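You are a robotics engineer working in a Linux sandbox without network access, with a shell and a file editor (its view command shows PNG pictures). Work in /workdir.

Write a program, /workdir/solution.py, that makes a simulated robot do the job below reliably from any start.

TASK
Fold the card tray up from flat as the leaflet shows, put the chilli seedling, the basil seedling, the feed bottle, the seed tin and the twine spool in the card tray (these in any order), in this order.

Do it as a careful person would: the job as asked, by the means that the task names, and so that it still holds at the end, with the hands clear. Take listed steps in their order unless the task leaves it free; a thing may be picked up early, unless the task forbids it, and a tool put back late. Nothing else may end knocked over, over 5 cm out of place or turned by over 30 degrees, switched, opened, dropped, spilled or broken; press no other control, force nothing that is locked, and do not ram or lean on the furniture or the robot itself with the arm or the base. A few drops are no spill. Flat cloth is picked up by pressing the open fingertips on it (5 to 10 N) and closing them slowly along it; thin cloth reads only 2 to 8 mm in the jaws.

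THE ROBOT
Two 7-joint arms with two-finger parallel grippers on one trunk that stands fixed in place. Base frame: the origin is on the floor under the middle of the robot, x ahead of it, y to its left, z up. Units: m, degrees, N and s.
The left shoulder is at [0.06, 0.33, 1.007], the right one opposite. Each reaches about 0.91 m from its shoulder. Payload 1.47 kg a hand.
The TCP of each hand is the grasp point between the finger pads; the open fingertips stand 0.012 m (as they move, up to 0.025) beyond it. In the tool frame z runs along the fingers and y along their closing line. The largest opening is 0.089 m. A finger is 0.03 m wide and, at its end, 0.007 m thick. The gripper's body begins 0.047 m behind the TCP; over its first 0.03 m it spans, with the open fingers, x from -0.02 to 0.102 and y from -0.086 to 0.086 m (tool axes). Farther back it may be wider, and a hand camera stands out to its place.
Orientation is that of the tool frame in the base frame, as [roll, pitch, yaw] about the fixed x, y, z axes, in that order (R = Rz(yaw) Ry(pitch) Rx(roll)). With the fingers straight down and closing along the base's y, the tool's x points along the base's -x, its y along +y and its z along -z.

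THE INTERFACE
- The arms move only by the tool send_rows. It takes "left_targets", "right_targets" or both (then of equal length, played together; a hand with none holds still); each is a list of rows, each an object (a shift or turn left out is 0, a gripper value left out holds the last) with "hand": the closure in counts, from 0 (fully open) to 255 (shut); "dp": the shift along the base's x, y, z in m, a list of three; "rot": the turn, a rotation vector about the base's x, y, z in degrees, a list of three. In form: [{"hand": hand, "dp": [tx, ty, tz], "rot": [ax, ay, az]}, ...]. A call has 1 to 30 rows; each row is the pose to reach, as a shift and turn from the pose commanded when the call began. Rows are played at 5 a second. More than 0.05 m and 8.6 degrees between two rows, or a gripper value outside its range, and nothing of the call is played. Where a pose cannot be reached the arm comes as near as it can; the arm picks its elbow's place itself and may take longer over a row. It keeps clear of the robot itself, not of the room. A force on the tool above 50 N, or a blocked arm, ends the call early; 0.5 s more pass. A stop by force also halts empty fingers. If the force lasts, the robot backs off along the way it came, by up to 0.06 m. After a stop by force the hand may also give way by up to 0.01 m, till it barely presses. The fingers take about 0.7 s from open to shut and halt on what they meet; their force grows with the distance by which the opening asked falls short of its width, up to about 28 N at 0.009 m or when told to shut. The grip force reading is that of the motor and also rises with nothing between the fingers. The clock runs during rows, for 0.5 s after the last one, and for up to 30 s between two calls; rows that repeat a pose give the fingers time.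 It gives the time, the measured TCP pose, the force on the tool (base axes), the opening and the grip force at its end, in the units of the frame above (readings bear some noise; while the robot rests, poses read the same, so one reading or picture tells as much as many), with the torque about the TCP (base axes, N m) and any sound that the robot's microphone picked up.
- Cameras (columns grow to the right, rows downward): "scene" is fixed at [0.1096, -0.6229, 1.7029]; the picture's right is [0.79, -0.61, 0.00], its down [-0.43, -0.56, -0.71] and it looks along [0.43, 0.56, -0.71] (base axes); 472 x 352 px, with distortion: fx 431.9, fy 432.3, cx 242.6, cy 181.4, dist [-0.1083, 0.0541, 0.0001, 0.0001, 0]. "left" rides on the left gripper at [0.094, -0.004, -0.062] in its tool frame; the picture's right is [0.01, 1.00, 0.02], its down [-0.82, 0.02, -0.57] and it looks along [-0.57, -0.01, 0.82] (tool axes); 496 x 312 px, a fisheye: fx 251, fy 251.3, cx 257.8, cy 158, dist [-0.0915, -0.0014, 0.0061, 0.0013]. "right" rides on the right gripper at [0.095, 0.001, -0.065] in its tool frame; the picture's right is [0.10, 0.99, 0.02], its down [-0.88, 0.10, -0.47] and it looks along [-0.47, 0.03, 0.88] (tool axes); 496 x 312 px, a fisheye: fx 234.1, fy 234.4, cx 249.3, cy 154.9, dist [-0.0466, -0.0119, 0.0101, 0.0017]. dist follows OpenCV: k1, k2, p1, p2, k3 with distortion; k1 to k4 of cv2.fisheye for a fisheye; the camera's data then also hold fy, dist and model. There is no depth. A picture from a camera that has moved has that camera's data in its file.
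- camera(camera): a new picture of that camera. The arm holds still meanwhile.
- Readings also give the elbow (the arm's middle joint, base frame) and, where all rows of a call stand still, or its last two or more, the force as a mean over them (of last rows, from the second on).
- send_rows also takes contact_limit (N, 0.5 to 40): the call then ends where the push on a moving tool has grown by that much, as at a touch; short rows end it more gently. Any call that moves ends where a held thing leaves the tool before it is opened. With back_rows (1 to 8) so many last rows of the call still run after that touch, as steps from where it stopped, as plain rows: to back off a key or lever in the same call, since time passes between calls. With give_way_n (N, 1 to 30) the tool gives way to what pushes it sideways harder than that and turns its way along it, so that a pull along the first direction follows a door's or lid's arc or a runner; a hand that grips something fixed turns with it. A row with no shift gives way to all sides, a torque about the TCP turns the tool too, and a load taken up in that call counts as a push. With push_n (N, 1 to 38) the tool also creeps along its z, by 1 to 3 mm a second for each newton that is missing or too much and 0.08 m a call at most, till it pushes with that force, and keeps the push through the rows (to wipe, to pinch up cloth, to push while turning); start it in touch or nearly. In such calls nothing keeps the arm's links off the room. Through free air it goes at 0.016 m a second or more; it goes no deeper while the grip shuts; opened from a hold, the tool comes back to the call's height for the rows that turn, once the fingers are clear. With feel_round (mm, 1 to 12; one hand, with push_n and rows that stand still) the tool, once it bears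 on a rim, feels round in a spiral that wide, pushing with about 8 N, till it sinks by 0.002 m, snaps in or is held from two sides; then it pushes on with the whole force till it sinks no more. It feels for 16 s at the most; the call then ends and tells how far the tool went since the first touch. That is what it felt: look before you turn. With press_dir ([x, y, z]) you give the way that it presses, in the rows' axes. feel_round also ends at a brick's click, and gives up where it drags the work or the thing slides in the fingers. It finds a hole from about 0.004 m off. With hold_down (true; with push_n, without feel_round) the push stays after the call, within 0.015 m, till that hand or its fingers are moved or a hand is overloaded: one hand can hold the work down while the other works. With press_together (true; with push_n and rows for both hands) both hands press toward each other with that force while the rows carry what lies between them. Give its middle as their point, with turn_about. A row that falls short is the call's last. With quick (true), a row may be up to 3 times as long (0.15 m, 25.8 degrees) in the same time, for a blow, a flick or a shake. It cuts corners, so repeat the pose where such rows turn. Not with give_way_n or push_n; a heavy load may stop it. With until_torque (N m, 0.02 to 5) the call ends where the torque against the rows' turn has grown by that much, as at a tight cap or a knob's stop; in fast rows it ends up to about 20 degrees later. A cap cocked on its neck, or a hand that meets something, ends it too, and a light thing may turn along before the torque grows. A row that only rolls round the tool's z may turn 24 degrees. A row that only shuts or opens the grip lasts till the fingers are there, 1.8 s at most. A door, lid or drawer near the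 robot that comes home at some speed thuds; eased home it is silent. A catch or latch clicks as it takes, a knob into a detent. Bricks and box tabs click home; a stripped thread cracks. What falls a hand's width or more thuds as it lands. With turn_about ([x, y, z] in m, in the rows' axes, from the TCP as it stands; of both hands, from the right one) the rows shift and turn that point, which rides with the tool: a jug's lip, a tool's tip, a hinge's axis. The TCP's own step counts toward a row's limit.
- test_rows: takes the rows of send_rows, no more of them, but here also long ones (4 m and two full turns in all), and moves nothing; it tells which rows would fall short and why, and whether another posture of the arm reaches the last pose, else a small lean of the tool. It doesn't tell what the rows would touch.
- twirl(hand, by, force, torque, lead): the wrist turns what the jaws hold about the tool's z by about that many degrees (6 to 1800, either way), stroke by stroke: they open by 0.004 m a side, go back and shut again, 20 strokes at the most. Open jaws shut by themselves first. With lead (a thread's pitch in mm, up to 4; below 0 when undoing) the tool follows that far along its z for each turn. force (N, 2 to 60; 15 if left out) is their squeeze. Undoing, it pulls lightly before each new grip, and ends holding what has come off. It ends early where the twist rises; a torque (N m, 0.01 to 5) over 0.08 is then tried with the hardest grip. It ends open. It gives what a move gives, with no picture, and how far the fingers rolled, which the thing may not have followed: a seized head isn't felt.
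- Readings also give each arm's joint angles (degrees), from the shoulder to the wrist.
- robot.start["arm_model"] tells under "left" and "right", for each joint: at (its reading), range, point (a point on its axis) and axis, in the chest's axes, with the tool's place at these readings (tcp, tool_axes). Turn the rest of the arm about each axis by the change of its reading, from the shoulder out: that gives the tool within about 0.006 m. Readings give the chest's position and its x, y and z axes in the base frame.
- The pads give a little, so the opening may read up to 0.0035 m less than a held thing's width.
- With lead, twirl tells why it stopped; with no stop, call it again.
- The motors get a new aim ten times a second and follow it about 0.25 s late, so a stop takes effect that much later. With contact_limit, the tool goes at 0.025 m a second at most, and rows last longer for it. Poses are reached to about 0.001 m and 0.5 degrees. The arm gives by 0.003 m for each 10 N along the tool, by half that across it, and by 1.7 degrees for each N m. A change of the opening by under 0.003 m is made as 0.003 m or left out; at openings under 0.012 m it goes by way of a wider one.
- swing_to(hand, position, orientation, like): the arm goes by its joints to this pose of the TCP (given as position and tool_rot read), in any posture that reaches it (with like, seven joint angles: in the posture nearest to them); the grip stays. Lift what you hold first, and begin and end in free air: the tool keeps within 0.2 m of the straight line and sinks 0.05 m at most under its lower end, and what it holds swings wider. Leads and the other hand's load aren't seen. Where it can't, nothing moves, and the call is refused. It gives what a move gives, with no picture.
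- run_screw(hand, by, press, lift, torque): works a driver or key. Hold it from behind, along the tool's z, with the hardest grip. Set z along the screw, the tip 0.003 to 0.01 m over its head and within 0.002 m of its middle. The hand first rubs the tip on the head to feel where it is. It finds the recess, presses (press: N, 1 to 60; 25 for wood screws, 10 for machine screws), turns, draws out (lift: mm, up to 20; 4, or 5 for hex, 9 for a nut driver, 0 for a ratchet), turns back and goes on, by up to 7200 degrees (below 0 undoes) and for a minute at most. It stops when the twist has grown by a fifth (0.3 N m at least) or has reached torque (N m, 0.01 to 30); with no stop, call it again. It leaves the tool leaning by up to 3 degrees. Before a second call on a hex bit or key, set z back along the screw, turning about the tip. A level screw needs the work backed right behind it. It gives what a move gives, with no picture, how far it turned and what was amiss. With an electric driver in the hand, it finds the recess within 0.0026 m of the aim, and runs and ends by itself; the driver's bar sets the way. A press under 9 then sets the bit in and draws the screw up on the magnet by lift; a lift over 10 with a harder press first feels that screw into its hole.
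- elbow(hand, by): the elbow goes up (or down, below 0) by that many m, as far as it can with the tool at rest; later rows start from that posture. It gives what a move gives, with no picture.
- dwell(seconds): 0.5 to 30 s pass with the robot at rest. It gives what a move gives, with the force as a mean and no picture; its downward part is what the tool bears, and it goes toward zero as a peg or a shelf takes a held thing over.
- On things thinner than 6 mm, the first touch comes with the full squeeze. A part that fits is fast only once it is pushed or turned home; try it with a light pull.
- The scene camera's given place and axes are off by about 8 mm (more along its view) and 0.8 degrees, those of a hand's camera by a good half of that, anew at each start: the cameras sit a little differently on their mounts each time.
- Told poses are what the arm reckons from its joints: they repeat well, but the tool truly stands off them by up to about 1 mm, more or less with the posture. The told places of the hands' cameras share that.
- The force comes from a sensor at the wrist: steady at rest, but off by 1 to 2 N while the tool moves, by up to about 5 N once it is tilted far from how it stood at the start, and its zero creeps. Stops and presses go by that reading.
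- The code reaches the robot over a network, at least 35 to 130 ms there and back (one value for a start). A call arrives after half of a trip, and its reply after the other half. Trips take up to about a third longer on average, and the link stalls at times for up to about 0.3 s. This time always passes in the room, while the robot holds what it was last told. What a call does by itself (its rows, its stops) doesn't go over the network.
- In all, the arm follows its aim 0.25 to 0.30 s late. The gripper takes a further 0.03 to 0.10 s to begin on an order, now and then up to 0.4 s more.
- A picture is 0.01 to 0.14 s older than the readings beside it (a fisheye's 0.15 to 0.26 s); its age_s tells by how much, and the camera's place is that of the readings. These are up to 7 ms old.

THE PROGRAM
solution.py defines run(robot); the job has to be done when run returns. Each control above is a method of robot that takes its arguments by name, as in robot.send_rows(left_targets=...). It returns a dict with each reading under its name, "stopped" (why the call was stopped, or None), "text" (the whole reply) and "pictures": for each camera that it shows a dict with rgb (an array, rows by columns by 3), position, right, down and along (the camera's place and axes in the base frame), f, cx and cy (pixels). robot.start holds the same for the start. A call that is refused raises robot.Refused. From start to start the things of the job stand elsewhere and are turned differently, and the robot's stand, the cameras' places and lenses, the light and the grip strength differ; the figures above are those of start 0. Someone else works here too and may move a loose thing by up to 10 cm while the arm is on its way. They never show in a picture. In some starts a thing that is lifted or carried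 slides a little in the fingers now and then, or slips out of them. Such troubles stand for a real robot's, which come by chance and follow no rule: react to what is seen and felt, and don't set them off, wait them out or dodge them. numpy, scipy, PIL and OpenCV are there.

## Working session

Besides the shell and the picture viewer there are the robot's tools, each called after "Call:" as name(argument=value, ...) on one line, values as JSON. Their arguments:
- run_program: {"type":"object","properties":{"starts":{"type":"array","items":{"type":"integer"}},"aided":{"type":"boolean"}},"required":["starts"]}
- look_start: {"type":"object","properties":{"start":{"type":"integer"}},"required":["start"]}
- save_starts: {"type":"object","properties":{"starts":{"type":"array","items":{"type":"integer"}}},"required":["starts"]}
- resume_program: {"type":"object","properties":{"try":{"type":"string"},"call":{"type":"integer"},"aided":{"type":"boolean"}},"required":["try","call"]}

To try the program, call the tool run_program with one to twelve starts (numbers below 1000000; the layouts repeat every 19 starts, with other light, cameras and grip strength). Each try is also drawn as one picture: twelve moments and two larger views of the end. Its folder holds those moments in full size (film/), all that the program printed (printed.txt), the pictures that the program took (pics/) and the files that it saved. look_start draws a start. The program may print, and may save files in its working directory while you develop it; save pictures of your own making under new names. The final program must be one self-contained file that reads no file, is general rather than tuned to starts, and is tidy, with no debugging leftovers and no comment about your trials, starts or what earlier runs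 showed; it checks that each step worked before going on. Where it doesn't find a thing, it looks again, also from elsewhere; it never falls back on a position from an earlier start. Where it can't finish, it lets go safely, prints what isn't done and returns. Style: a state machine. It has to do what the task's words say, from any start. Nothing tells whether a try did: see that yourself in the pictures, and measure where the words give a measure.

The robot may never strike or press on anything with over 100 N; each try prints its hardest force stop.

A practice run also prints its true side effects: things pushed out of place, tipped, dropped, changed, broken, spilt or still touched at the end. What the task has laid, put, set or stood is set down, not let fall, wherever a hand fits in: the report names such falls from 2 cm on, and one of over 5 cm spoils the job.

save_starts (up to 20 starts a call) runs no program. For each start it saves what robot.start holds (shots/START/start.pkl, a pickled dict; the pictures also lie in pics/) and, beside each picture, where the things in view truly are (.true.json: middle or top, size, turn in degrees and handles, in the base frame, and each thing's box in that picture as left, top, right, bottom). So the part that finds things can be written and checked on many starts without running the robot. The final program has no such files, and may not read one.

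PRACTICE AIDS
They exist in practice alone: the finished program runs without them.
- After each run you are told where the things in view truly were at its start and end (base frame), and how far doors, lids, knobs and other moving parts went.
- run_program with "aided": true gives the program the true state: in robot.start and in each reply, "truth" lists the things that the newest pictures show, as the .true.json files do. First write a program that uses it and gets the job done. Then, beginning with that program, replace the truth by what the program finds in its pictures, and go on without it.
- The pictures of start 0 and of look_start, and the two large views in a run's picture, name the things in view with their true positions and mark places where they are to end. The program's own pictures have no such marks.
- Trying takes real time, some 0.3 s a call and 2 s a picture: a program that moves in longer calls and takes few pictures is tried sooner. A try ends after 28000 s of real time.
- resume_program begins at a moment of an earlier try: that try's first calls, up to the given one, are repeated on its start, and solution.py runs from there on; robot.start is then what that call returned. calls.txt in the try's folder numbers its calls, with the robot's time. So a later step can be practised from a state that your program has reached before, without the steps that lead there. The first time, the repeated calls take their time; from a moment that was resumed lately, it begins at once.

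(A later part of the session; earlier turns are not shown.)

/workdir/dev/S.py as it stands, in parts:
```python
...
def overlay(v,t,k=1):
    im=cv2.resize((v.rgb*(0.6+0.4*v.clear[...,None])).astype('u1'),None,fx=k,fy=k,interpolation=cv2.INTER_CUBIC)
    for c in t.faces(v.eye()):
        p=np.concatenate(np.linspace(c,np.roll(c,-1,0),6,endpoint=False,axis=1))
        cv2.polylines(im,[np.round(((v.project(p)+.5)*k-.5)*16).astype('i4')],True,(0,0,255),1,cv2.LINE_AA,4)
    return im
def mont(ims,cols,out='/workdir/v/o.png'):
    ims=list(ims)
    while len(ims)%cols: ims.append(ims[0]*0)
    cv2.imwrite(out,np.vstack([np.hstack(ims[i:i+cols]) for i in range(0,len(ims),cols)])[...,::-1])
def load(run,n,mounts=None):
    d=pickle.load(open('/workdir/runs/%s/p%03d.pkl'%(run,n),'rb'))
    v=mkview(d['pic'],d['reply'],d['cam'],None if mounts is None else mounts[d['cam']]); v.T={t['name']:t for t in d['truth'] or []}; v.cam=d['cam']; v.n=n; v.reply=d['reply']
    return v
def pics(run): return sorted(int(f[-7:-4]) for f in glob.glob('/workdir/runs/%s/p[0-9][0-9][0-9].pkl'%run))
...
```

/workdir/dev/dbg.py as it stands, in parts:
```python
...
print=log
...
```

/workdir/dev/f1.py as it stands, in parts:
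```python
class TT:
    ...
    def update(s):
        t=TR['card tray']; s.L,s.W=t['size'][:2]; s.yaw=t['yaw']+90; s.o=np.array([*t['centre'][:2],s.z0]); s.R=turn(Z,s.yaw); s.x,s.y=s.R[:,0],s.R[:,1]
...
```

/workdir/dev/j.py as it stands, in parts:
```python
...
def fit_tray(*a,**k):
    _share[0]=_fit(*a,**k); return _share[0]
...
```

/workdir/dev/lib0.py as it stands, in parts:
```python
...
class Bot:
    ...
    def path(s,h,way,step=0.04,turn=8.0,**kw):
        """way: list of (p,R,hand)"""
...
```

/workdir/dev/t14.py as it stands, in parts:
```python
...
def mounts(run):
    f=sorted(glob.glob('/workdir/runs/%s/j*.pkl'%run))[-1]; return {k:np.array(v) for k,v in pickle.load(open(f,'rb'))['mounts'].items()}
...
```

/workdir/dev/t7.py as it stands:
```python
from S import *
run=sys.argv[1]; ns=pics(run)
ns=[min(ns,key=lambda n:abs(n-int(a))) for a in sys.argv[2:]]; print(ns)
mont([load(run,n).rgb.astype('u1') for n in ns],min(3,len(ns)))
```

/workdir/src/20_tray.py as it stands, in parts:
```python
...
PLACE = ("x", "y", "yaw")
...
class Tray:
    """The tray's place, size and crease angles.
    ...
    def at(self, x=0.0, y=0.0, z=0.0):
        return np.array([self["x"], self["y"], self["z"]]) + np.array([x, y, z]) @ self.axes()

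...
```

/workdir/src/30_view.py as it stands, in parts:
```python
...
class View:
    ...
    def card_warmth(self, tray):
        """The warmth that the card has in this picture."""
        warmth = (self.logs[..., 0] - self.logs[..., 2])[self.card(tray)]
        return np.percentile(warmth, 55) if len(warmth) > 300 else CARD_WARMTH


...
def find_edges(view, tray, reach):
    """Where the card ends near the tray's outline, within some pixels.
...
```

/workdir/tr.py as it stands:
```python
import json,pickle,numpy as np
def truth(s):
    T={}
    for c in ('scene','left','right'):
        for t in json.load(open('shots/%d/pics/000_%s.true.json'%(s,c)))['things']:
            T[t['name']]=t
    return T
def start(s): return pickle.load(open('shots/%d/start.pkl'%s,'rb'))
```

```bash
cd /workdir && cat dev/S.py; cat > dev/t30.py <<'E'
from t14 import *
run=sys.argv[1]; M=mounts(run); s=pickle.load(open('runs/%s/j%03d.pkl'%(run,int(sys.argv[2])),'rb')); t=Tray(0); t.values.update(s['tray'])
vs=[load(run,int(n),M) for n in sys.argv[3:]]
print(t.values)
ims=[]
for v in vs:
    tt=copy.deepcopy(t); print(fit_tray([v],tt,PLACE), tt.at()-t.at(), tt['yaw']-t['yaw'], v.card_warmth(t))
    a=overlay(v,t,2)
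    w,nm,f,n=find_edges(v,t,5)
    for p in f: cv2.circle(a,tuple((p*2).round().astype(int).tolist()),2,(255,0,255),-1)
    print(len(f),n)
    ims.append(a)
print(fit_tray(vs,copy.deepcopy(t),PLACE))
mont(ims,2)
E
python3 dev/t30.py 061_start456006 594 597 600 603
```

```text
import sys,glob; sys.path[:0]=['/workdir','/workdir/dev']
for f in sorted(glob.glob('/workdir/src/[0-8]*.py')): exec(compile(open(f).read(),f,'exec'))
import tr,pickle,time
np.set_printoptions(precision=4,suppress=True,linewidth=200)
def mkview(pic,reply,hand,mount=None):
    v=View(pic,np.zeros(6) if mount is None else mount)
    for h in HANDS:
        pos=np.array(reply[h+'_position']); rot=Rotation.from_euler('xyz',reply[h+'_tool_rot'],degrees=True).as_matrix()
        for b in hand_boxes(reply[h+'_width'])[:4 if h==hand else None]: v.hide(pos+b@rot.T)
    return v
def overlay(v,t,k=1):
    im=cv2.resize((v.rgb*(0.6+0.4*v.clear[...,None])).astype('u1'),None,fx=k,fy=k,interpolation=cv2.INTER_CUBIC)
    for c in t.faces(v.eye()):
        p=np.concatenate(np.linspace(c,np.roll(c,-1,0),6,endpoint=False,axis=1))
        cv2.polylines(im,[np.round(((v.project(p)+.5)*k-.5)*16).astype('i4')],True,(0,0,255),1,cv2.LINE_AA,4)
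    return im
def mont(ims,cols,out='/workdir/v/o.png'):
    ims=list(ims)
    while len(ims)%cols: ims.append(ims[0]*0)
    cv2.imwrite(out,np.vstack([np.hstack(ims[i:i+cols]) for i in range(0,len(ims),cols)])[...,::-1])
def load(run,n,mounts=None):
    d=pickle.load(open('/workdir/runs/%s/p%03d.pkl'%(run,n),'rb'))
    v=mkview(d['pic'],d['reply'],d['cam'],None if mounts is None else mounts[d['cam']]); v.T={t['name']:t for t in d['truth'] or []}; v.cam=d['cam']; v.n=n; v.reply=d['reply']
    return v
def pics(run): return sorted(int(f[-7:-4]) for f in glob.glob('/workdir/runs/%s/p[0-9][0-9][0-9].pkl'%run))
def truetray(T,h):
    c=T['card tray']; t=Tray(c['foot_top_z'][0]); t.values.update(x=c['centre'][0],y=c['centre'][1],yaw=c['yaw']+90,length=c['size'][0],width=c['size'][1],height=h); return t
def state(run,n):
    vals,M=pickle.load(open('/workdir/runs/%s/s%03d.pkl'%(run,n),'rb')); t=Tray(0); t.values.update(vals); return load(run,n,M),t
{'x': 0.4274051048083171, 'y': 0.059467703865610774, 'z': 0.7373429186848148, 'yaw': 14.710218413862746, 'length': 0.23565908833394592, 'width': 0.13668654604097083, 'height': 0.05561900811158136, ('wall', -1): 90.0, ('wall', 1): 87.0, ('outer', -1): 90.0, ('outer', 1): 90.0, ('top', -1): 88.0, ('top', 1): 88.0, ('inner', -1): 92.0, ('inner', 1): 92.0, ('ear', -1, -1): 95.0, ('ear', -1, 1): 95.0, ('ear', 1, -1): 95.0, ('ear', 1, 1): 95.0}
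0.7256317689530686 [-0.0009  0.0015  0.    ] 0.06226229237775449 0.42385426
264 269
0.655367231638418 [ 0.0024 -0.0005  0.    ] -0.15133729590506917 0.4312291
354 354
0.7862318840579711 [0.     0.0043 0.    ] -0.04325885399137164 0.42662543
243 273
0.48283499446290146
```

View /workdir/v/o.png

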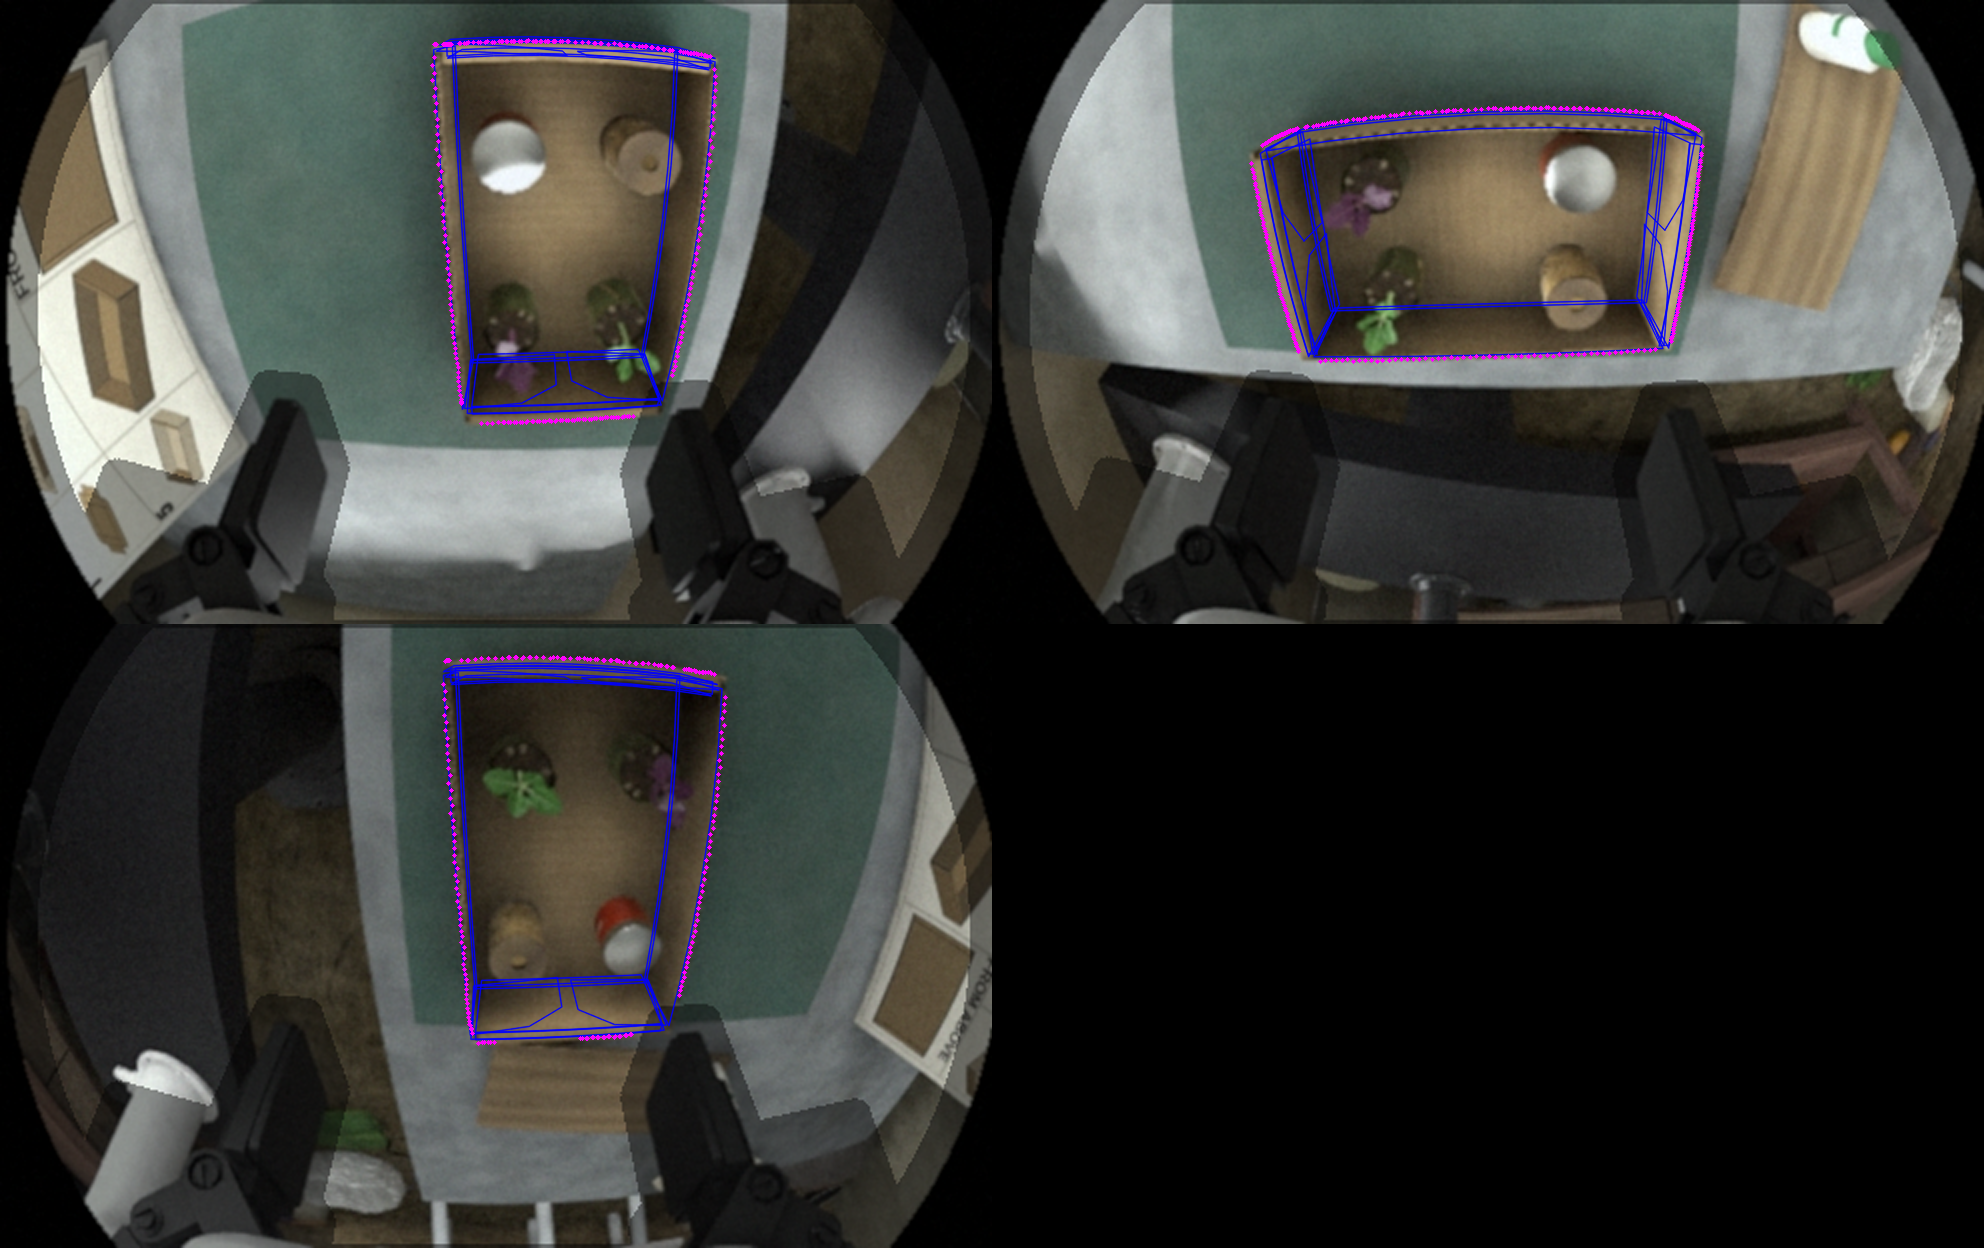

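```bash
cd /workdir && python3 - <<'E'
import sys; sys.path.insert(0,'dev')
from t14 import *
run='061_start456006'; print(pics(run)); M=mounts(run); print(M)
for n in pics(run):
    if n<400: continue
    v=load(run,n,M)
    js=[int(f[-7:-4]) for f in sorted(glob.glob('runs/%s/j*.pkl'%run))]; j=min([k for k in js if k>=n],default=js[-1])
    s=pickle.load(open('runs/%s/j%03d.pkl'%(run,j),'rb')); t=Tray(0); t.values.update(s['tray'])
    tt=copy.deepcopy(t); sh=fit_tray([v],tt,PLACE); t2=copy.deepcopy(t); sh2=fit_tray([v],t2,PLACE+('z',))
    print(n,v.cam,np.round(v.reply[v.cam+'_position'],3),np.round(v.reply[v.cam+'_tool_rot']),np.round(v.reply[v.cam+'_joint angles']),'%.2f %.2f'%(sh,sh2),(t2.at()-t.at())*1e3,v.picture.get('age_s'))
E
```

```text
[5, 12, 15, 18, 21, 24, 28, 31, 34, 37, 40, 43, 53, 67, 76, 90, 100, 118, 126, 136, 154, 162, 171, 178, 185, 195, 202, 209, 215, 221, 233, 241, 259, 266, 280, 288, 298, 307, 325, 332, 349, 357, 367, 371, 374, 377, 380, 408, 417, 420, 423, 426, 429, 432, 435, 463, 472, 475, 478, 481, 484, 487, 490, 525, 534, 537, 540, 543, 546, 549, 552, 585, 597, 600, 603, 607, 611, 614, 617, 621, 625, 628, 631, 635, 639, 642, 645, 649, 653, 656, 659, 663, 667, 670, 673, 677]
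{'left': array([-0.0023, -0.0005, -0.0018, -0.0054,  0.0009, -0.0057]), 'right': array([ 0.0021,  0.0035, -0.009 ,  0.0065, -0.0002, -0.003 ])}
408 right [0.474 0.014 0.887] [-180.  -12.    0.] [ 24.  13.  19. 118. -18.  42.  55.] 0.82 0.97 [ 0.9028 -0.8154  2.7471] 0.202
417 right [0.483 0.047 0.96 ] [180.   0. -78.] [ 32.  19.  12.  94.  -4.  67. 123.] 0.82 0.95 [-0.2025 -2.3285  2.2989] 0.191
420 right [0.452 0.066 0.96 ] [180.   0.  12.] [25. 19. 23. 96. -8. 68. 39.] 0.86 1.00 [ 2.1493 -0.3854  2.9328] 0.201
423 right [0.375 0.073 0.96 ] [180.   0. 102.] [ 19.  10.  36. 108.  -7.  64. -45.] 0.80 0.80 [-0.8793  1.9357 -1.4576] 0.202
426 right [ 0.597 -0.187  0.96 ] [180.   0. -78.] [ 9. 17.  6. 96. -2. 67. 94.] 0.92 0.99 [ 4.8782 -1.0894  4.8841] 0.209
429 right [ 0.567 -0.169  0.96 ] [-180.    0.   12.] [  3.  13.  16. 103.  -4.  65.   8.] 0.89 0.98 [4.4617 1.669  3.2249] 0.186
432 right [ 0.49 -0.16  0.96] [180.   0. 102.] [  0.  -1.  21. 119.   0.  62. -80.] 0.38 0.40 [ 0.9196  2.249  -0.4662] 0.197
435 right [ 0.596 -0.199  0.867] [-180.  -12.   10.] [ -0.  16.  15. 119.  -8.  34.  10.] 0.93 0.96 [6.5508 0.0537 5.9811] 0.188
463 right [ 0.403 -0.006  0.887] [180. -12.  15.] [ 17.   0.  28. 134. -11.  36.  39.] 0.66 0.83 [ 0.6571 -1.3215  2.5657] 0.185
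472 right [0.48  0.047 0.96 ] [180.   0. -78.] [ 24.  20.  21.  94.  -7.  67. 125.] 0.80 0.91 [-0.2457 -1.961   2.5519] 0.189
475 right [0.45  0.065 0.96 ] [-180.    0.   12.] [ 15.  20.  35.  96. -12.  68.  41.] 0.89 1.00 [2.1746 0.1602 2.8812] 0.197
478 right [0.373 0.074 0.96 ] [-180.    0.  102.] [  6.  12.  50. 108. -10.  64. -42.] 0.81 0.78 [-0.7533  1.9541 -1.0701] 0.197
481 right [ 0.597 -0.187  0.96 ] [-180.    0.  -78.] [-3. 18. 21. 97. -7. 67. 97.] 0.86 0.96 [ 4.682  -1.3194  5.1739] 0.183
484 right [ 0.567 -0.168  0.96 ] [-180.    0.   12.] [-10.  14.  30. 103.  -8.  65.  11.] 0.92 0.96 [4.1538 2.4678 3.7143] 0.183
487 right [ 0.49 -0.16  0.96] [180.   0. 102.] [-14.  -1.  36. 119.   1.  62. -81.] 0.23 0.25 [-0.2488  2.7643  0.0559] 0.183
490 right [ 0.492 -0.212  0.868] [180. -12. -40.] [-30.   1.  48. 136. -17.  38.  71.] 0.53 0.62 [4.3163 0.3748 3.6907] 0.191
525 right [0.441 0.125 0.885] [-180.  -12.   -0.] [ 10.  34.  52. 100. -44.  58.  80.] 0.81 0.94 [ 1.8188 -0.1959  2.5818] 0.208
534 right [0.481 0.047 0.96 ] [-180.   -0.  -78.] [  5.  24.  44.  94. -18.  69. 132.] 0.79 0.95 [-0.473  -1.7383  2.8884] 0.199
537 right [0.45  0.064 0.96 ] [-180.   -0.   12.] [ -5.  29.  62.  96. -27.  71.  51.] 0.83 1.00 [2.0396 0.1331 3.0238] 0.2
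540 right [0.373 0.072 0.96 ] [-180.    0.  102.] [-17.  37.  86. 106. -39.  75. -22.] 0.81 0.81 [-0.6104  1.6229 -0.5621] 0.177
543 right [ 0.598 -0.187  0.96 ] [-180.    0.  -78.] [-26.  24.  49.  96. -19.  69. 106.] 0.79 0.96 [ 5.5859 -2.7243  7.8622] 0.201
546 right [ 0.567 -0.168  0.961] [-180.   -0.   12.] [-40.  27.  69. 102. -26.  70.  24.] 0.86 0.96 [3.6878 2.5451 4.7198] 0.191
549 right [ 0.49 -0.16  0.96] [180.  -0. 102.] [-62.  38.  98. 117. -39.  74. -51.] 0.33 0.33 [ 3.4852  2.1418 -0.9576] 0.202
552 right [ 0.455 -0.131  0.868] [-180.  -12.    0.] [-78.   9. 106. 141. -26.  34.  48.] 0.67 0.73 [3.1639 2.3519 2.9897] 0.183
585 right [0.373 0.105 0.885] [-180.  -12.   15.] [-71. -21. 125. 119.  14.  41.  32.] 0.63 0.74 [-0.8816  2.109   5.054 ] 0.206
597 right [0.48  0.046 0.961] [180.   0. -78.] [-86. -36. 111.  92.  35.  76.  98.] 0.73 0.89 [-0.6032 -1.4459  6.5542] 0.186
600 right [0.451 0.064 0.961] [-180.   -0.   12.] [-90. -25. 126.  96.  21.  69.  20.] 0.66 1.00 [ 2.4425 -0.7394  7.2321] 0.187
603 right [0.373 0.073 0.961] [180.  -0. 102.] [-88. -10. 138. 109.   8.  64. -55.] 0.79 0.82 [-0.3633  0.1743  3.8413] 0.197
607 left [0.438 0.065 0.929] [-180.    0.   12.] [ 26.   1.   9. 122.  -0.  57.  47.] 0.99 0.99 [0.4687 0.135  0.9745] 0.221
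611 right [0.482 0.047 0.96 ] [180.  -0. -78.] [-110.  -22.  147.   94.   13.   69.  112.] 0.62 0.98 [ 1.4694 -3.3602  8.434 ] 0.18
614 right [0.452 0.064 0.961] [-180.   -0.   12.] [-108.  -19.  148.   96.   11.   67.   26.] 0.60 0.99 [ 1.7996 -1.7343  7.7581] 0.18
617 right [0.374 0.073 0.961] [180.  -0. 102.] [-101.   -9.  151.  108.    5.   64.  -53.] 0.59 0.88 [-0.3162 -0.1446  7.6012] 0.181
621 left [0.44  0.067 0.929] [-180.    0.   12.] [ 25.   1.  10. 122.  -0.  57.  47.] 0.97 0.99 [0.4436 0.126  0.9298] 0.22
625 right [0.482 0.047 0.96 ] [180.   0. -78.] [-112.  -21.  149.   94.   12.   68.  112.] 0.60 0.99 [ 1.708  -4.036   8.2576] 0.196
628 right [0.452 0.065 0.96 ] [180.  -0.  12.] [-109.  -19.  150.   97.   10.   67.   27.] 0.60 0.99 [ 2.3368 -2.0401  7.8984] 0.186
631 right [0.375 0.073 0.961] [180.  -0. 102.] [-100.   -9.  150.  108.    5.   64.  -53.] 0.60 0.89 [-0.0171 -0.3667  7.365 ] 0.187
635 left [0.44  0.067 0.929] [-180.    0.   12.] [ 25.   1.  10. 122.  -0.  57.  47.] 0.96 0.98 [0.4315 0.1057 1.0272] 0.214
639 right [0.482 0.047 0.96 ] [180.   0. -78.] [-113.  -21.  150.   94.   11.   68.  112.] 0.59 0.99 [ 1.1669 -3.6935  8.4836] 0.202
642 right [0.452 0.064 0.961] [180.  -0.  12.] [-108.  -19.  149.   96.   10.   67.   26.] 0.60 0.99 [ 1.8515 -1.7092  7.6137] 0.18
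645 right [0.374 0.073 0.961] [180.  -0. 102.] [-98.  -9. 149. 108.   5.  64. -54.] 0.59 0.88 [-0.4826 -0.4097  7.4778] 0.18
649 left [0.44  0.067 0.93 ] [-180.    0.   12.] [ 25.   1.  10. 122.  -0.  58.  47.] 0.98 0.98 [0.2662 0.0559 1.0276] 0.22
653 right [0.482 0.047 0.96 ] [180.  -0. -78.] [-112.  -22.  149.   93.   12.   69.  112.] 0.58 0.99 [ 1.663  -3.8605  8.4643] 0.193
656 right [0.452 0.064 0.961] [180.  -0.  12.] [-109.  -19.  150.   97.   10.   67.   27.] 0.61 0.99 [ 1.9237 -2.0202  7.6335] 0.203
659 right [0.374 0.073 0.96 ] [180.  -0. 102.] [-100.   -9.  150.  108.    5.   64.  -53.] 0.60 0.88 [-0.5541 -0.4418  7.6185] 0.204
663 left [0.44  0.066 0.93 ] [-180.    0.   12.] [ 27.   1.   8. 122.  -0.  57.  47.] 0.97 0.98 [0.4126 0.1098 1.0174] 0.207
667 right [0.482 0.046 0.96 ] [180.  -0. -78.] [-113.  -22.  150.   93.   12.   69.  112.] 0.60 1.00 [ 1.7221 -3.7548  8.405 ] 0.183
670 right [0.452 0.064 0.96 ] [180.  -0.  12.] [-107.  -19.  148.   97.   11.   67.   26.] 0.62 0.98 [ 2.1627 -1.9135  7.5822] 0.193
673 right [0.375 0.073 0.96 ] [180.  -0. 102.] [-101.   -9.  151.  108.    5.   63.  -53.] 0.58 0.89 [-0.094  -0.3708  7.3055] 0.181
677 left [0.439 0.066 0.929] [-180.    0.   12.] [ 26.   1.   9. 122.  -0.  57.  47.] 0.98 0.99 [ 1.303  -3.8799  0.8992] 0.237
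```

```bash
cd /workdir && python3 - <<'E'
import sys; sys.path.insert(0,'dev')
from t14 import *
for d in sorted(glob.glob('runs/061_start*')):
    run=d[5:]
    if not pics(run): continue
    R=[pickle.load(open('runs/%s/p%03d.pkl'%(run,n),'rb'))['reply'] for n in pics(run)[::5]]
    print(run[9:],'L',[int(r['left_joint angles'][2]) for r in R][:11],'R',[int(r['right_joint angles'][2]) for r in R])
E
dev/fl 061_start418002 54 62; dev/lg 061_start418002 200 | head -20; dev/lg 061_start247017 200 | grep -n -B6 -A3 "no longer"
```

```text
247017 L [0, 7, -10, 6, 1, 4, 2, 6, 1, -21, -21] R [0, 3, 2, 21, 20, 19, 47, 27, 20, 35, 35, 48, 39, 33, 38, 82, 55]
304004 L [0, -5, -15, 0, -2, -3, -6, 0, 8, -11, -11] R [1, 5, -8, 11, 9, 10, 34, 15, 0, 18, 15, 33, 61, 73, 40, 52, 81, 53]
380000 L [1, 7, -7, 5, 1, 6, 1, 0, 7, -13, -13] R [0, 3, -4, 9, 8, 8, 31, 30, 15, 20, 4, 15, 43, 41, 24, 26, 20]
399001 L [0, 8, -9, 21, 7, 11, 14, 5, 9, -11, -11] R [0, 3, -8, 0, 6, 3, 4, 13, 8, 15, 27, 16, 15, 36, 47, 31, 19]
418002 L [0, 0, -11, 6, 17, 12, 15, 11, 9, -7, -12] R [0, 2, -13, -6, -7, 8, 7, 1, 8, 10, 0, 24, 30, 25, 43, 50, 107, 41]
437005 L [2, 11, -7, 6, -1, 4, 0, 10, -13, -13, -13] R [0, 2, -11, 6, 6, 20, 22, 10, 1, 1, 15, 6, 20, 54, 47, 65, 41]
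456006 L [0, 5, -10, 17, 13, 16, 13, 11, -11, -18, -18] R [0, 4, -3, 6, 15, 14, 9, 21, 16, 19, 35, 28, 30, 62, 106, 140, 149, 149, 150, 144]
475007 L [0, 0, -11, 6, 1, 3, 0, -3, -10, -10, -10] R [2, 5, -10, 10, 9, 16, 20, 11, 0, 3, 8, 47, 55, 100, 62, 75]
494010 L [2, 6, -8, 11, 7, 7, 2, 7, 13, -10, -10] R [1, 4, -11, 9, 8, 7, 29, 10, -4, 4, 3, 21, 24, 40, 102, 116, 79]
513011 L [0, 3, -11, 5, 0, 3, 0, 0, 7, -13, -13] R [0, 2, -6, 8, 7, 7, 32, 12, 2, 11, 7, 3, 2, -5, 1, 20, 27]
54 right t=110.7 p[0.4323 0.1142 0.7627] F[0.4, 0.1, 0.1] w0.0 g23.0 |  None None tNone 
55 right t=113.8 p[0.433  0.1145 0.7404] F[0.4, -0.3, 0.2] w0.0 g21.5 |  None None tNone ["stopped in row 13 (right hand): touch
56 right t=115.2 p[0.4329 0.1144 0.7401] F[0.8, 0.1, 5.1] w0.0 g22.2 |  None None tNone 
57 left t=118.2 p[0.2967 0.3002 0.7622] F[0.4, -0.3, 0.2] w0.0 g22.8 |  None None tNone 
58 left t=121.8 p[0.2973 0.301  0.7357] F[0.2, -0.3, 0.3] w0.0 g22.0 |  None None tNone ["stopped in row 15 (left hand): touch
59 left t=122.8 p[0.2974 0.3009 0.7354] F[-1.4, 1.7, 16.4] w0.0 g22.4 |  None None tNone 
60 left t=124.8 p[0.3288 0.3198 0.7356] F[0.3, -0.2, 0.2] w0.0 g22.9 |  None None tNone ['stopped in row 8 (left hand): the force on the tool passed its limit at 50 N (the readings are from after the 
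61 left t=127.7 p[0.4199 0.4801 0.9327] F[0.4, -0.4, 0.5] w0.0 g22.5 |  None None tNone 
62 right t=131.6 p[ 0.4199 -0.2208  0.932 ] F[-0.8, -0.2, -0.5] w0.0 g22.6 |  None None tNone 
[0] 13s find_blank()  s1.00
[5] 62s measure() LWh [0.2167 0.1337 0.0574] None mat [0.2753 0.1478 0.7326] -3 s1.00
[33] 76s find_things(None,) tin0.86 tle0.70 ool0.61 ing0.48 ing0.40
[42] 104s slide((0.14,0.28),) at [0.405  0.1521] 36 s0.94
  [60] left ['stopped in row 8 (left hand): the force on the tool passed its limit at 50 N (the readings are from after the stop)
[52] 125s swivel() at [0.405  0.1521] 36 s0.94
While turning the tray square: the left arm's move was stopped by a hard push
[62] 149s find_tray()  s0.98
  [77] left ['stopped in row 7 (left hand): the force on the tool passed its limit at 50 N (the readings are from after the stop)
[70] 166s swivel() at [0.412  0.1565] 32 s0.98
While turning the tray square: the left arm's move was stopped by a hard push
[79] 190s find_tray()  s0.98
  [94] left ['stopped in row 4 (left hand): the force on the tool passed its limit at 50 N (the readings are from after the stop)
[87] 207s swivel() at [0.4187 0.1598] 28 s0.98
While turning the tray square: the left arm's move was stopped by a hard push
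[96] 232s find_tray()  s1.00
[104] 265s swivel() at [0.4547 0.1672] 6 s1.00
[118] 279s slide((0.14,0.28),) at [0.4251 0.1588] 6 s0.97
[127] 298s hold(-1,-1)  s1.00
[136] 330s lift_wall(-1,) fw=30 s0.97
46-  [523] right ['stopped in row 1 (right hand): the held thing left the tool
47-[503] 1064s pick(3,) seedling w0.0340 1.1N
48-[533] 1083s put(3,) 
49-[543] 1117s find_things(4,) tin1.00 ing1.00 ool1.00 ing1.00 tle0.73
50-[561] 1150s pick(4,) feed bottle w0.0360 6.0N
51-[579] 1155s put(4,) 
52:While putting a thing in the tray: the tray is no longer where it was
53-[584] 1172s find_tray()  s0.78
54-  [589] right ['right hand out of reach, approached as far as the arm can: row 14 (row 14: joint 7 at its end (1 is at the shoulder); short by 0.016 m and 9.0 degrees)']
55-[588] 1176s put(4,) 
```

```bash
cd /workdir && dev/rl 061_start418002 59 60; dev/rl 061_start418002 76 77; dev/rl 061_start418002 93 94; dev/rl 061_start418002 110 112; grep -n "passed its limit" runs/061_start418002/*.txt | cut -c1-600 | head -4; python3 dev/t7.py 061_start418002 53 67 71 84 2>&1 | tail -3; ls runs/061_start418002 | grep '^p[01]' | head -30 | tr '\n' ' '
```

```text
59 left t=122.8 z0.7354 F[-1.4, 1.7, 16.4] w0.0 g22.4 |  None None tNone 
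60 left t=124.8 z0.7356 F[0.3, -0.2, 0.2] w0.0 g22.9 |  None None tNone ['stopped in row 8 (left hand): the force on the tool passed its limit at 50 N (the readings are from after the stop)
76 left t=164.6 z0.7356 F[0.6, 0.5, 14.8] w0.0 g22.4 |  None None tNone 
77 left t=166.4 z0.7356 F[0.2, -0.1, 1.2] w0.0 g22.2 |  None None tNone ['stopped in row 7 (left hand): the force on the tool passed its limit at 50 N (the readings are from after the stop)
93 left t=205.9 z0.7354 F[-0.3, 2.4, 14.4] w0.0 g21.7 |  None None tNone 
94 left t=207.2 z0.7358 F[0.2, -0.1, 0.6] w0.0 g22.4 |  None None tNone ['stopped in row 4 (left hand): the force on the tool passed its limit at 50 N (the readings are from after the stop)
110 left t=248.4 z0.7357 F[0.1, -0.2, 0.9] w0.0 g21.9 |  None None tNone ["stopped in row 16 (left hand): touch
111 left t=249.4 z0.7354 F[-0.3, 2.3, 14.6] w0.0 g22.4 |  None None tNone 
112 left t=255.2 z0.7355 F[-6.6, 1.5, 15.6] w0.0 g22.1 |  None None tNone 
runs/061_start418002/full.txt:64:60 send_rows left t=124.8 p[0.3288 0.3198 0.7356] F[0.3, -0.2, 0.2] w0.0 g22.9 q[ -4  -9   8 169   4  20  89] |  None None tNone ['stopped in row 8 (left hand): the force on the tool passed its limit at 50 N (the readings are from after the stop); the commanded pose is now the measured one']
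runs/061_start418002/full.txt:65:##   [60] left ['stopped in row 8 (left hand): the force on the tool passed its limit at 50 N (the readings are from after the stop); the commanded pose is now the measured one']
runs/061_start418002/full.txt:85:77 send_rows left t=166.4 p[0.348  0.328  0.7356] F[0.2, -0.1, 1.2] w0.0 g22.2 q[ -8  -6  10 166   3  20  89] |  None None tNone ['stopped in row 7 (left hand): the force on the tool passed its limit at 50 N (the readings are from after the stop); the commanded pose is now the measured one']
runs/061_start418002/full.txt:86:##   [77] left ['stopped in row 7 (left hand): the force on the tool passed its limit at 50 N (the readings are from after the stop); the commanded pose is now the measured one']
[52, 65, 69, 82]
p005.pkl p011.pkl p014.pkl p017.pkl p020.pkl p023.pkl p027.pkl p030.pkl p033.pkl p036.pkl p039.pkl p042.pkl p052.pkl p065.pkl p069.pkl p082.pkl p086.pkl p099.pkl p103.pkl p118.pkl p127.pkl p136.pkl p154.pkl p162.pkl p171.pkl p189.pkl p197.pkl 
```

View /workdir/v/o.png

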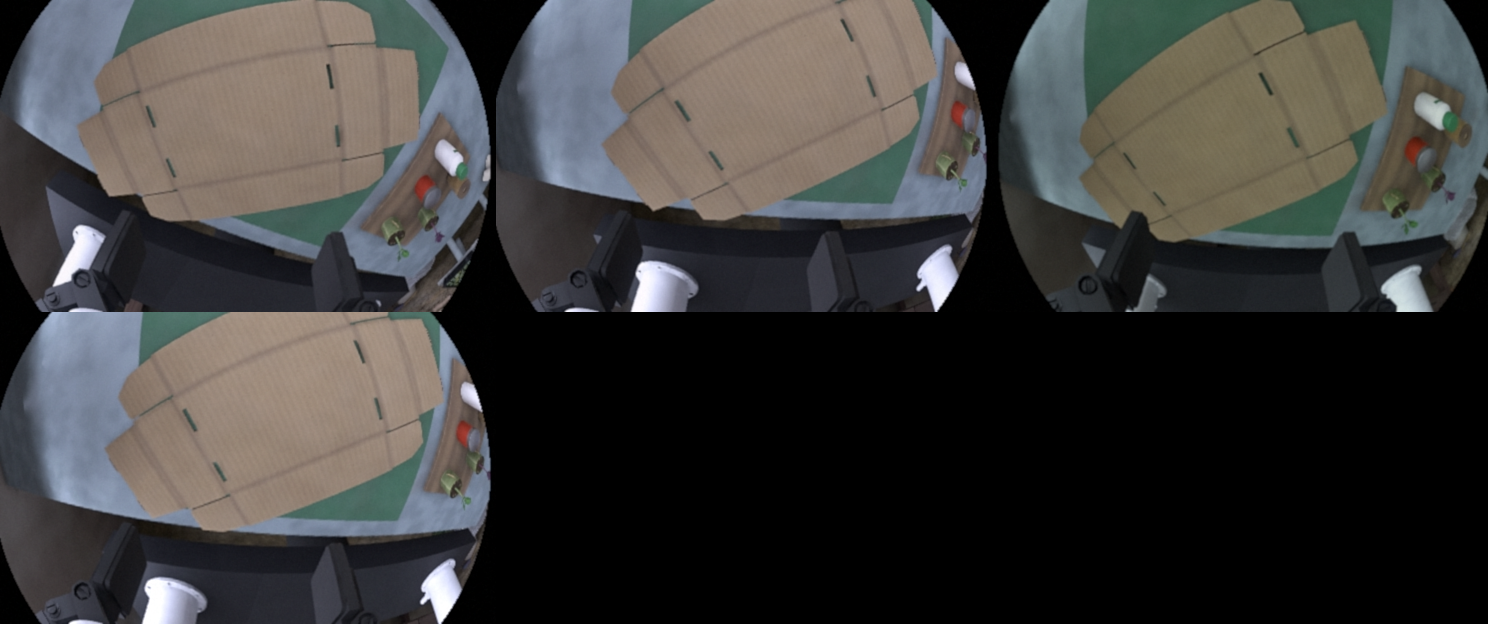

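```bash
cd /workdir && grep -E "^(57|58|59|60|74|76|77|91|93|94|109|110|111|112) " runs/061_start418002/full.txt | cut -c1-150; python3 - <<'E'
import pickle
d=pickle.load(open('shots/0/start.pkl','rb')); print(d['arm_model']['left']['range'])
E
grep -h "^[0-9]* send_rows left" runs/061_*/full.txt | python3 -c "
import sys,re
v=[[int(x) for x in re.search(r'q\[(.*?)\]',l)[1].split()] for l in sys.stdin if 'q[' in l]
import numpy as np; v=np.array(v); print(v.min(0),v.max(0),np.percentile(v[:,3],[50,90,99]))"
```

```text
57 send_rows left t=118.2 p[0.2967 0.3002 0.7622] F[0.4, -0.3, 0.2] w0.0 g22.8 q[  0 -24   9 175   8  29  92] |  None None tNone []
58 send_rows left t=121.8 p[0.2973 0.301  0.7357] F[0.2, -0.3, 0.3] w0.0 g22.0 q[  0 -15  10 175   8  20  92] |  None None tNone ["stopped in row 15 (
59 send_rows left t=122.8 p[0.2974 0.3009 0.7354] F[-1.4, 1.7, 16.4] w0.0 g22.4 q[  0 -15  10 176   8  19  92] |  None None tNone []
60 send_rows left t=124.8 p[0.3288 0.3198 0.7356] F[0.3, -0.2, 0.2] w0.0 g22.9 q[ -4  -9   8 169   4  20  89] |  None None tNone ['stopped in row 8 (l
74 send_rows left t=159.9 p[0.3153 0.3118 0.7627] F[0.2, -0.5, 0.4] w0.0 g22.5 q[ -4 -20  10 172   7  28  90] |  None None tNone []
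76 send_rows left t=164.6 p[0.3163 0.3127 0.7356] F[0.6, 0.5, 14.8] w0.0 g22.4 q[ -5 -12  11 173   7  18  90] |  None None tNone []
77 send_rows left t=166.4 p[0.348  0.328  0.7356] F[0.2, -0.1, 1.2] w0.0 g22.2 q[ -8  -6  10 166   3  20  89] |  None None tNone ['stopped in row 7 (l
91 send_rows left t=201.3 p[0.3332 0.3237 0.7626] F[0.2, 0.0, 0.4] w0.0 g22.5 q[ -8 -16  12 168   6  28  87] |  None None tNone []
93 send_rows left t=205.9 p[0.3345 0.3241 0.7354] F[-0.3, 2.4, 14.4] w0.0 g21.7 q[-10  -8  12 169   5  19  88] |  None None tNone []
94 send_rows left t=207.2 p[0.3451 0.3288 0.7358] F[0.2, -0.1, 0.6] w0.0 g22.4 q[-11  -6  12 166   4  21  88] |  None None tNone ['stopped in row 4 (l
109 send_rows left t=244.7 p[0.3403 0.3269 0.7621] F[0.1, -0.3, 0.4] w0.0 g21.4 q[-10 -14  12 167   7  27  86] |  None None tNone []
110 send_rows left t=248.4 p[0.3409 0.3276 0.7357] F[0.1, -0.2, 0.9] w0.0 g21.9 q[-11  -7  13 167   5  20  87] |  None None tNone ["stopped in row 16 
111 send_rows left t=249.4 p[0.3409 0.3275 0.7354] F[-0.3, 2.3, 14.6] w0.0 g22.4 q[-11  -7  13 168   5  19  87] |  None None tNone []
112 send_rows left t=255.2 p[0.482  0.3481 0.7355] F[-6.6, 1.5, 15.6] w0.0 g22.1 q[-12  14   9 139  -5  27  91] |  None None tNone []
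[[-175.0, 175.0], [-116.0, 118.0], [-175.0, 175.0], [-3.0, 181.0], [-175.0, 175.0], [-95.0, 178.0], [-175.0, 175.0]]
[-28 -30 -35  46 -17  17 -77] [ 32  66  46 180  52  91 156] [135. 154. 172.]
```

```bash
cd /workdir && grep -l "While turning the tray square" runs/*/full.txt runs/*/printed.txt 2>/dev/null; for r in runs/05[0-9]_* runs/06*; do grep -h -m3 -E "^## .*(slide|swivel)" $r/full.txt 2>/dev/null | head -2 | sed -E 's/.* at //; s/ s[01].*//' | tr '\n' ' ' ; grep -h -m1 "measure()" $r/full.txt 2>/dev/null | sed -E 's/.*mat //; s/ s[01].*//' | tr '\n' ' '; echo $r; done | grep "\]" | awk '$3>20 || $4>20' | head -30; sed -n 1,200p runs/061_start418002/calls.txt | sed -n 58,62p | cut -c1-300; ls runs/061_start418002/film
```

```text
runs/061_start418002/full.txt
[0.6248 0.1916] -25 [0.6105 0.1968] -17 [0.4631 0.1768 0.7395] -14 runs/053_start190
[0.4604 0.2061] -44 [0.4073 0.2261] -10 [0.2637 0.1489 0.7455] 0 runs/053_start193
[0.4224 0.2373] -11 [0.4    0.2395] 2 [0.2405 0.161  0.7375] 5 runs/053_start194
[0.5559 0.1781] -11 [0.5678 0.2523] -12 [0.4013 0.1646 0.7356] -14 runs/053_start195
[0.5751 0.1552] -37 [0.5395 0.1705] -16 [0.4066 0.1538 0.7425] -11 runs/053_start199
[0.4266 0.2154] -23 [0.3938 0.2231] -4 [0.2365 0.1676 0.7385] 4 runs/053_start203
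[0.429  0.1806] 2 [0.4315 0.2558] 1 [0.2743 0.1473 0.7452] 0 runs/057_start114007
[0.4658 0.1572] 0 [0.455  0.1562] 7 [0.3256 0.0974 0.7326] 9 runs/057_start133008
[0.4222 0.1797] 6 [0.4339 0.1804] -0 [0.2636 0.1292 0.7395] -2 runs/057_start152010
[0.5591 0.1883] -23 [0.5398 0.1956] -12 [0.4016 0.1719 0.7347] -10 runs/057_start171011
[0.624  0.1911] -25 [0.6089 0.1965] -16 [0.4632 0.1755 0.7399] -14 runs/057_start19000
[0.432  0.1983] 4 [0.4359 0.2742] 3 [0.2764 0.1347 0.7348] 6 runs/057_start190012
[0.5395 0.1722] 22 [0.5827 0.1725] -4 [0.4209 0.174  0.7377] -13 runs/057_start38001
[0.4043 0.1529] 35 [0.4457 0.1625] 8 [0.2747 0.1488 0.7327] -3 runs/057_start57002
[0.55   0.1797] -13 [0.5384 0.2608] -13 bw=87 [0.3985 0.1668 0.7346] -14 runs/057_start76005
[0.4244 0.138 ] 39 [0.4551 0.1508] 20 [0.313  0.0651 0.7374] 12 runs/057_start95006
[0.4295 0.1817] 2 [0.4317 0.2556] 1 [0.2742 0.1472 0.7452] 0 runs/060_start114007
[0.4681 0.1594] 0 [0.4583 0.1584] 6 [0.325  0.0986 0.7323] 9 runs/060_start133008
[0.6245 0.1914] -25 [0.6098 0.1967] -16 [0.4635 0.177  0.7399] -14 runs/060_start19000
[0.4414 0.2032] -13 bw=6(0) [0.4238 0.205 ] -2 [0.265  0.1563 0.7389] 0 runs/060_start209014
[0.5445 0.1958] -18 [0.5379 0.2737] -17 [0.3929 0.1679 0.7378] -15 runs/060_start228015
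[0.5036 0.1565] 15 [0.4603 0.2257] 14 lbe=90 [0.3766 0.0726 0.736 ] 11 runs/060_start247017
[0.494  0.1572] 35 [0.5244 0.1653] 19 [0.3739 0.1162 0.7295] 6 runs/060_start266018
[0.4598 0.2063] -44 [0.4067 0.2271] -11 [0.2659 0.1493 0.7461] -1 runs/060_start285003
[0.4227 0.2362] -11 [0.4001 0.2378] 3 [0.2398 0.1606 0.7377] 5 runs/060_start304004
[0.5758 0.1551] -38 [0.5411 0.1708] -17 [0.4075 0.1568 0.7431] -11 runs/060_start323009
[0.4276 0.2143] -23 [0.3914 0.2217] -3 [0.2369 0.1674 0.7383] 4 runs/060_start342013
[0.4572 0.1715] -13 [0.4411 0.2494] -14 [0.3091 0.1539 0.7295] -9 runs/060_start361016
[0.5043 0.1574] 15 [0.4586 0.2253] 15 fw=90 lbe=90 [0.3758 0.0734 0.736 ] 11 runs/061_start247017
[0.4223 0.2366] -11 [0.3985 0.2376] 3 [0.2397 0.1609 0.7374] 5 runs/061_start304004
58 121.8 s send_rows
59 122.8 s send_rows
60 124.8 s send_rows
61 127.7 s send_rows
62 131.6 s send_rows
00_0s.png
01_36s.png
02_88s.png
03_149s.png
04_214s.png
05_303s.png
06_433s.png
07_605s.png
08_787s.png
09_977s.png
10_1144s.png
11_1309s.png
```

```bash
cd /workdir && grep -B12 -A14 "in the way of" runs/061_start437005/full.txt | grep -v dwell | cut -c1-230; grep -B14 -A3 "not in the jaws" runs/061_start304004/full.txt | cut -c1-230
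```

```text
424 send_rows right t=844.8 p[ 0.552  -0.1858  0.86  ] F[0.7, -0.2, 0.0] w0.036 g18.6 q[  8   6   9 127  -8  36  24] |  None None tNone []
## [397] 846s pick(1,) twine spool w0.0360 18.5N
426 send_rows right t=849.4 p[0.4432 0.0598 0.8598] F[0.4, -0.1, 0.0] w0.036 g18.3 q[ 32  16  19 113 -21  48  75] |  None None tNone []
429 camera right t=851.6 p[0.443  0.0598 0.86  ] F[0.3, 0.0, 0.0] w0.036 g18.4 q[ 32  16  19 113 -21  48  75] |  None None tNone 
430 send_rows right t=855.6 p[0.4426 0.0598 0.8016] F[0.4, 0.1, -0.5] w0.036 g18.5 q[ 33  22  16 115 -26  40  79] |  None None tNone ["stopped in row 17 (right hand): the force on the tool changed by as much as was asked; the comm
432 send_rows right t=858.0 p[0.4431 0.0604 0.8601] F[0.6, -0.5, -0.7] w0.036 g18.9 q[ 32  16  18 113 -21  48  75] |  None None tNone []
## [425] 859s put(1,) 
## While putting a thing in the tray: something is in the way of the twine spool
434 send_rows right t=862.2 p[ 0.4198 -0.2203  0.9351] F[0.5, -0.3, -0.7] w0.036 g18.5 q[ 13 -18   4 136   1  61 106] |  None None tNone []
435 send_rows left t=866.8 p[0.4994 0.1049 0.9145] F[-0.1, 0.5, 0.5] w0.0887 g0.1 q[ 19   7   8 115  -1  58  14] |  None None tNone []
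437 camera left t=867.9 p[0.4995 0.1049 0.9145] F[-0.1, 0.4, 0.4] w0.0887 g0.0 q[ 19   7   8 115  -1  58  14] |  None None tNone 
438 send_rows left t=872.8 p[0.42   0.4796 0.9345] F[-0.1, 0.5, 0.4] w0.0887 g0.1 q[-10 -14 -12 135  -3  59  70] |  None None tNone []
## [434] 873s find_tray()  s0.97
439 send_rows right t=876.5 p[0.4431 0.0619 0.8602] F[0.3, -0.1, 0.4] w0.036 g18.6 q[ 31  16  20 113 -22  48  76] |  None None tNone []
442 camera right t=878.6 p[0.4429 0.0612 0.8601] F[0.4, 0.0, -0.1] w0.036 g18.4 q[ 30  16  20 113 -22  48  76] |  None None tNone 
443 send_rows right t=883.4 p[0.4437 0.0611 0.78  ] F[0.5, 0.1, -0.2] w0.036 g18.6 q[ 33  25  17 116 -29  38  82] |  None None tNone []
445 send_rows right t=887.8 p[0.4438 0.0612 0.7573] F[0.5, -0.1, 0.1] w0.036 g18.6 q[ 34  28  15 116 -31  35  84] |  None None tNone ["stopped in row 14 (right hand): the force on the tool changed by as much as was asked; the comm
594 dwell right t=1136.7 p[ 0.5451 -0.0842  0.7718] F[0.1, 0.4, 0.5] w0.0343 g2.2 q[-11  29  40 120 -44  34  61] |  None None tNone []
595 send_rows right t=1138.0 p[ 0.5449 -0.0842  0.772 ] F[0.0, 0.0, 0.4] w0.0377 g0.1 q[-11  29  40 120 -44  34  61] |  None None tNone []
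596 send_rows right t=1139.3 p[ 0.5449 -0.0842  0.7718] F[-0.1, 0.0, 0.2] w0.0343 g7.4 q[-11  29  40 120 -44  34  61] |  None None tNone []
597 dwell right t=1140.3 p[ 0.5449 -0.0842  0.7718] F[0.0, 0.1, 0.3] w0.0343 g6.5 q[-11  29  40 120 -44  34  61] |  None None tNone []
598 send_rows right t=1142.0 p[ 0.5444 -0.084   0.7918] F[-0.3, -0.1, -0.5] w0.0343 g7.3 q[-12  26  42 120 -41  36  58] |  None None tNone []
599 dwell right t=1143.0 p[ 0.5445 -0.084   0.7916] F[-0.2, 0.1, -0.5] w0.0343 g6.5 q[-12  26  42 120 -41  36  58] |  None None tNone []
600 send_rows right t=1144.6 p[ 0.5446 -0.0839  0.8619] F[0.5, 0.1, 0.3] w0.0313 g0.1 q[-18  18  49 118 -29  43  49] |  None None tNone ['stopped in row 6 (right hand): the held thing left the tool; the commanded pose is now the m
##   [600] right ['stopped in row 6 (right hand): the held thing left the tool; the commanded pose is now the measured one']
601 dwell right t=1145.7 p[ 0.5449 -0.0837  0.862 ] F[0.2, 0.0, 0.0] w0.0313 g0.1 q[-18  18  49 118 -29  43  49] |  None None tNone []
602 dwell right t=1146.8 p[ 0.5449 -0.0837  0.862 ] F[0.3, -0.1, 0.1] w0.0313 g0.1 q[-18  18  49 118 -29  43  49] |  None None tNone []
603 dwell right t=1147.8 p[ 0.5449 -0.0837  0.862 ] F[0.4, -0.2, -0.2] w0.0313 g0.1 q[-18  18  49 118 -29  43  49] |  None None tNone []
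604 send_rows right t=1149.3 p[ 0.5445 -0.0838  0.8619] F[-0.1, 0.1, 0.0] w0.0425 g0.0 q[-18  18  49 118 -29  43  49] |  None None tNone []
605 send_rows right t=1150.1 p[ 0.5446 -0.0836  0.8579] F[0.0, -0.1, 0.2] w0.0425 g0.1 q[-17  18  49 118 -30  42  50] |  None None tNone []
## [579] 1150s pick(4,) feed bottle w0.0425 0.1N
## While picking a thing up: the feed bottle is not in the jaws
606 send_rows right t=1153.7 p[ 0.4196 -0.2204  0.9379] F[-0.1, -0.6, -0.1] w0.0425 g0.0 q[-30 -24  42 135  18  64  92] |  None None tNone []
607 send_rows right t=1156.8 p[0.4735 0.1317 0.9469] F[0.0, 0.1, 0.4] w0.0887 g0.2 q[ 14  41  53  75 -32  80 151] |  None None tNone []
608 dwell right t=1157.8 p[0.473  0.1314 0.9471] F[0.0, -0.1, 0.1] w0.0887 g0.1 q[ 14  41  53  75 -32  79 151] |  None None tNone []
```

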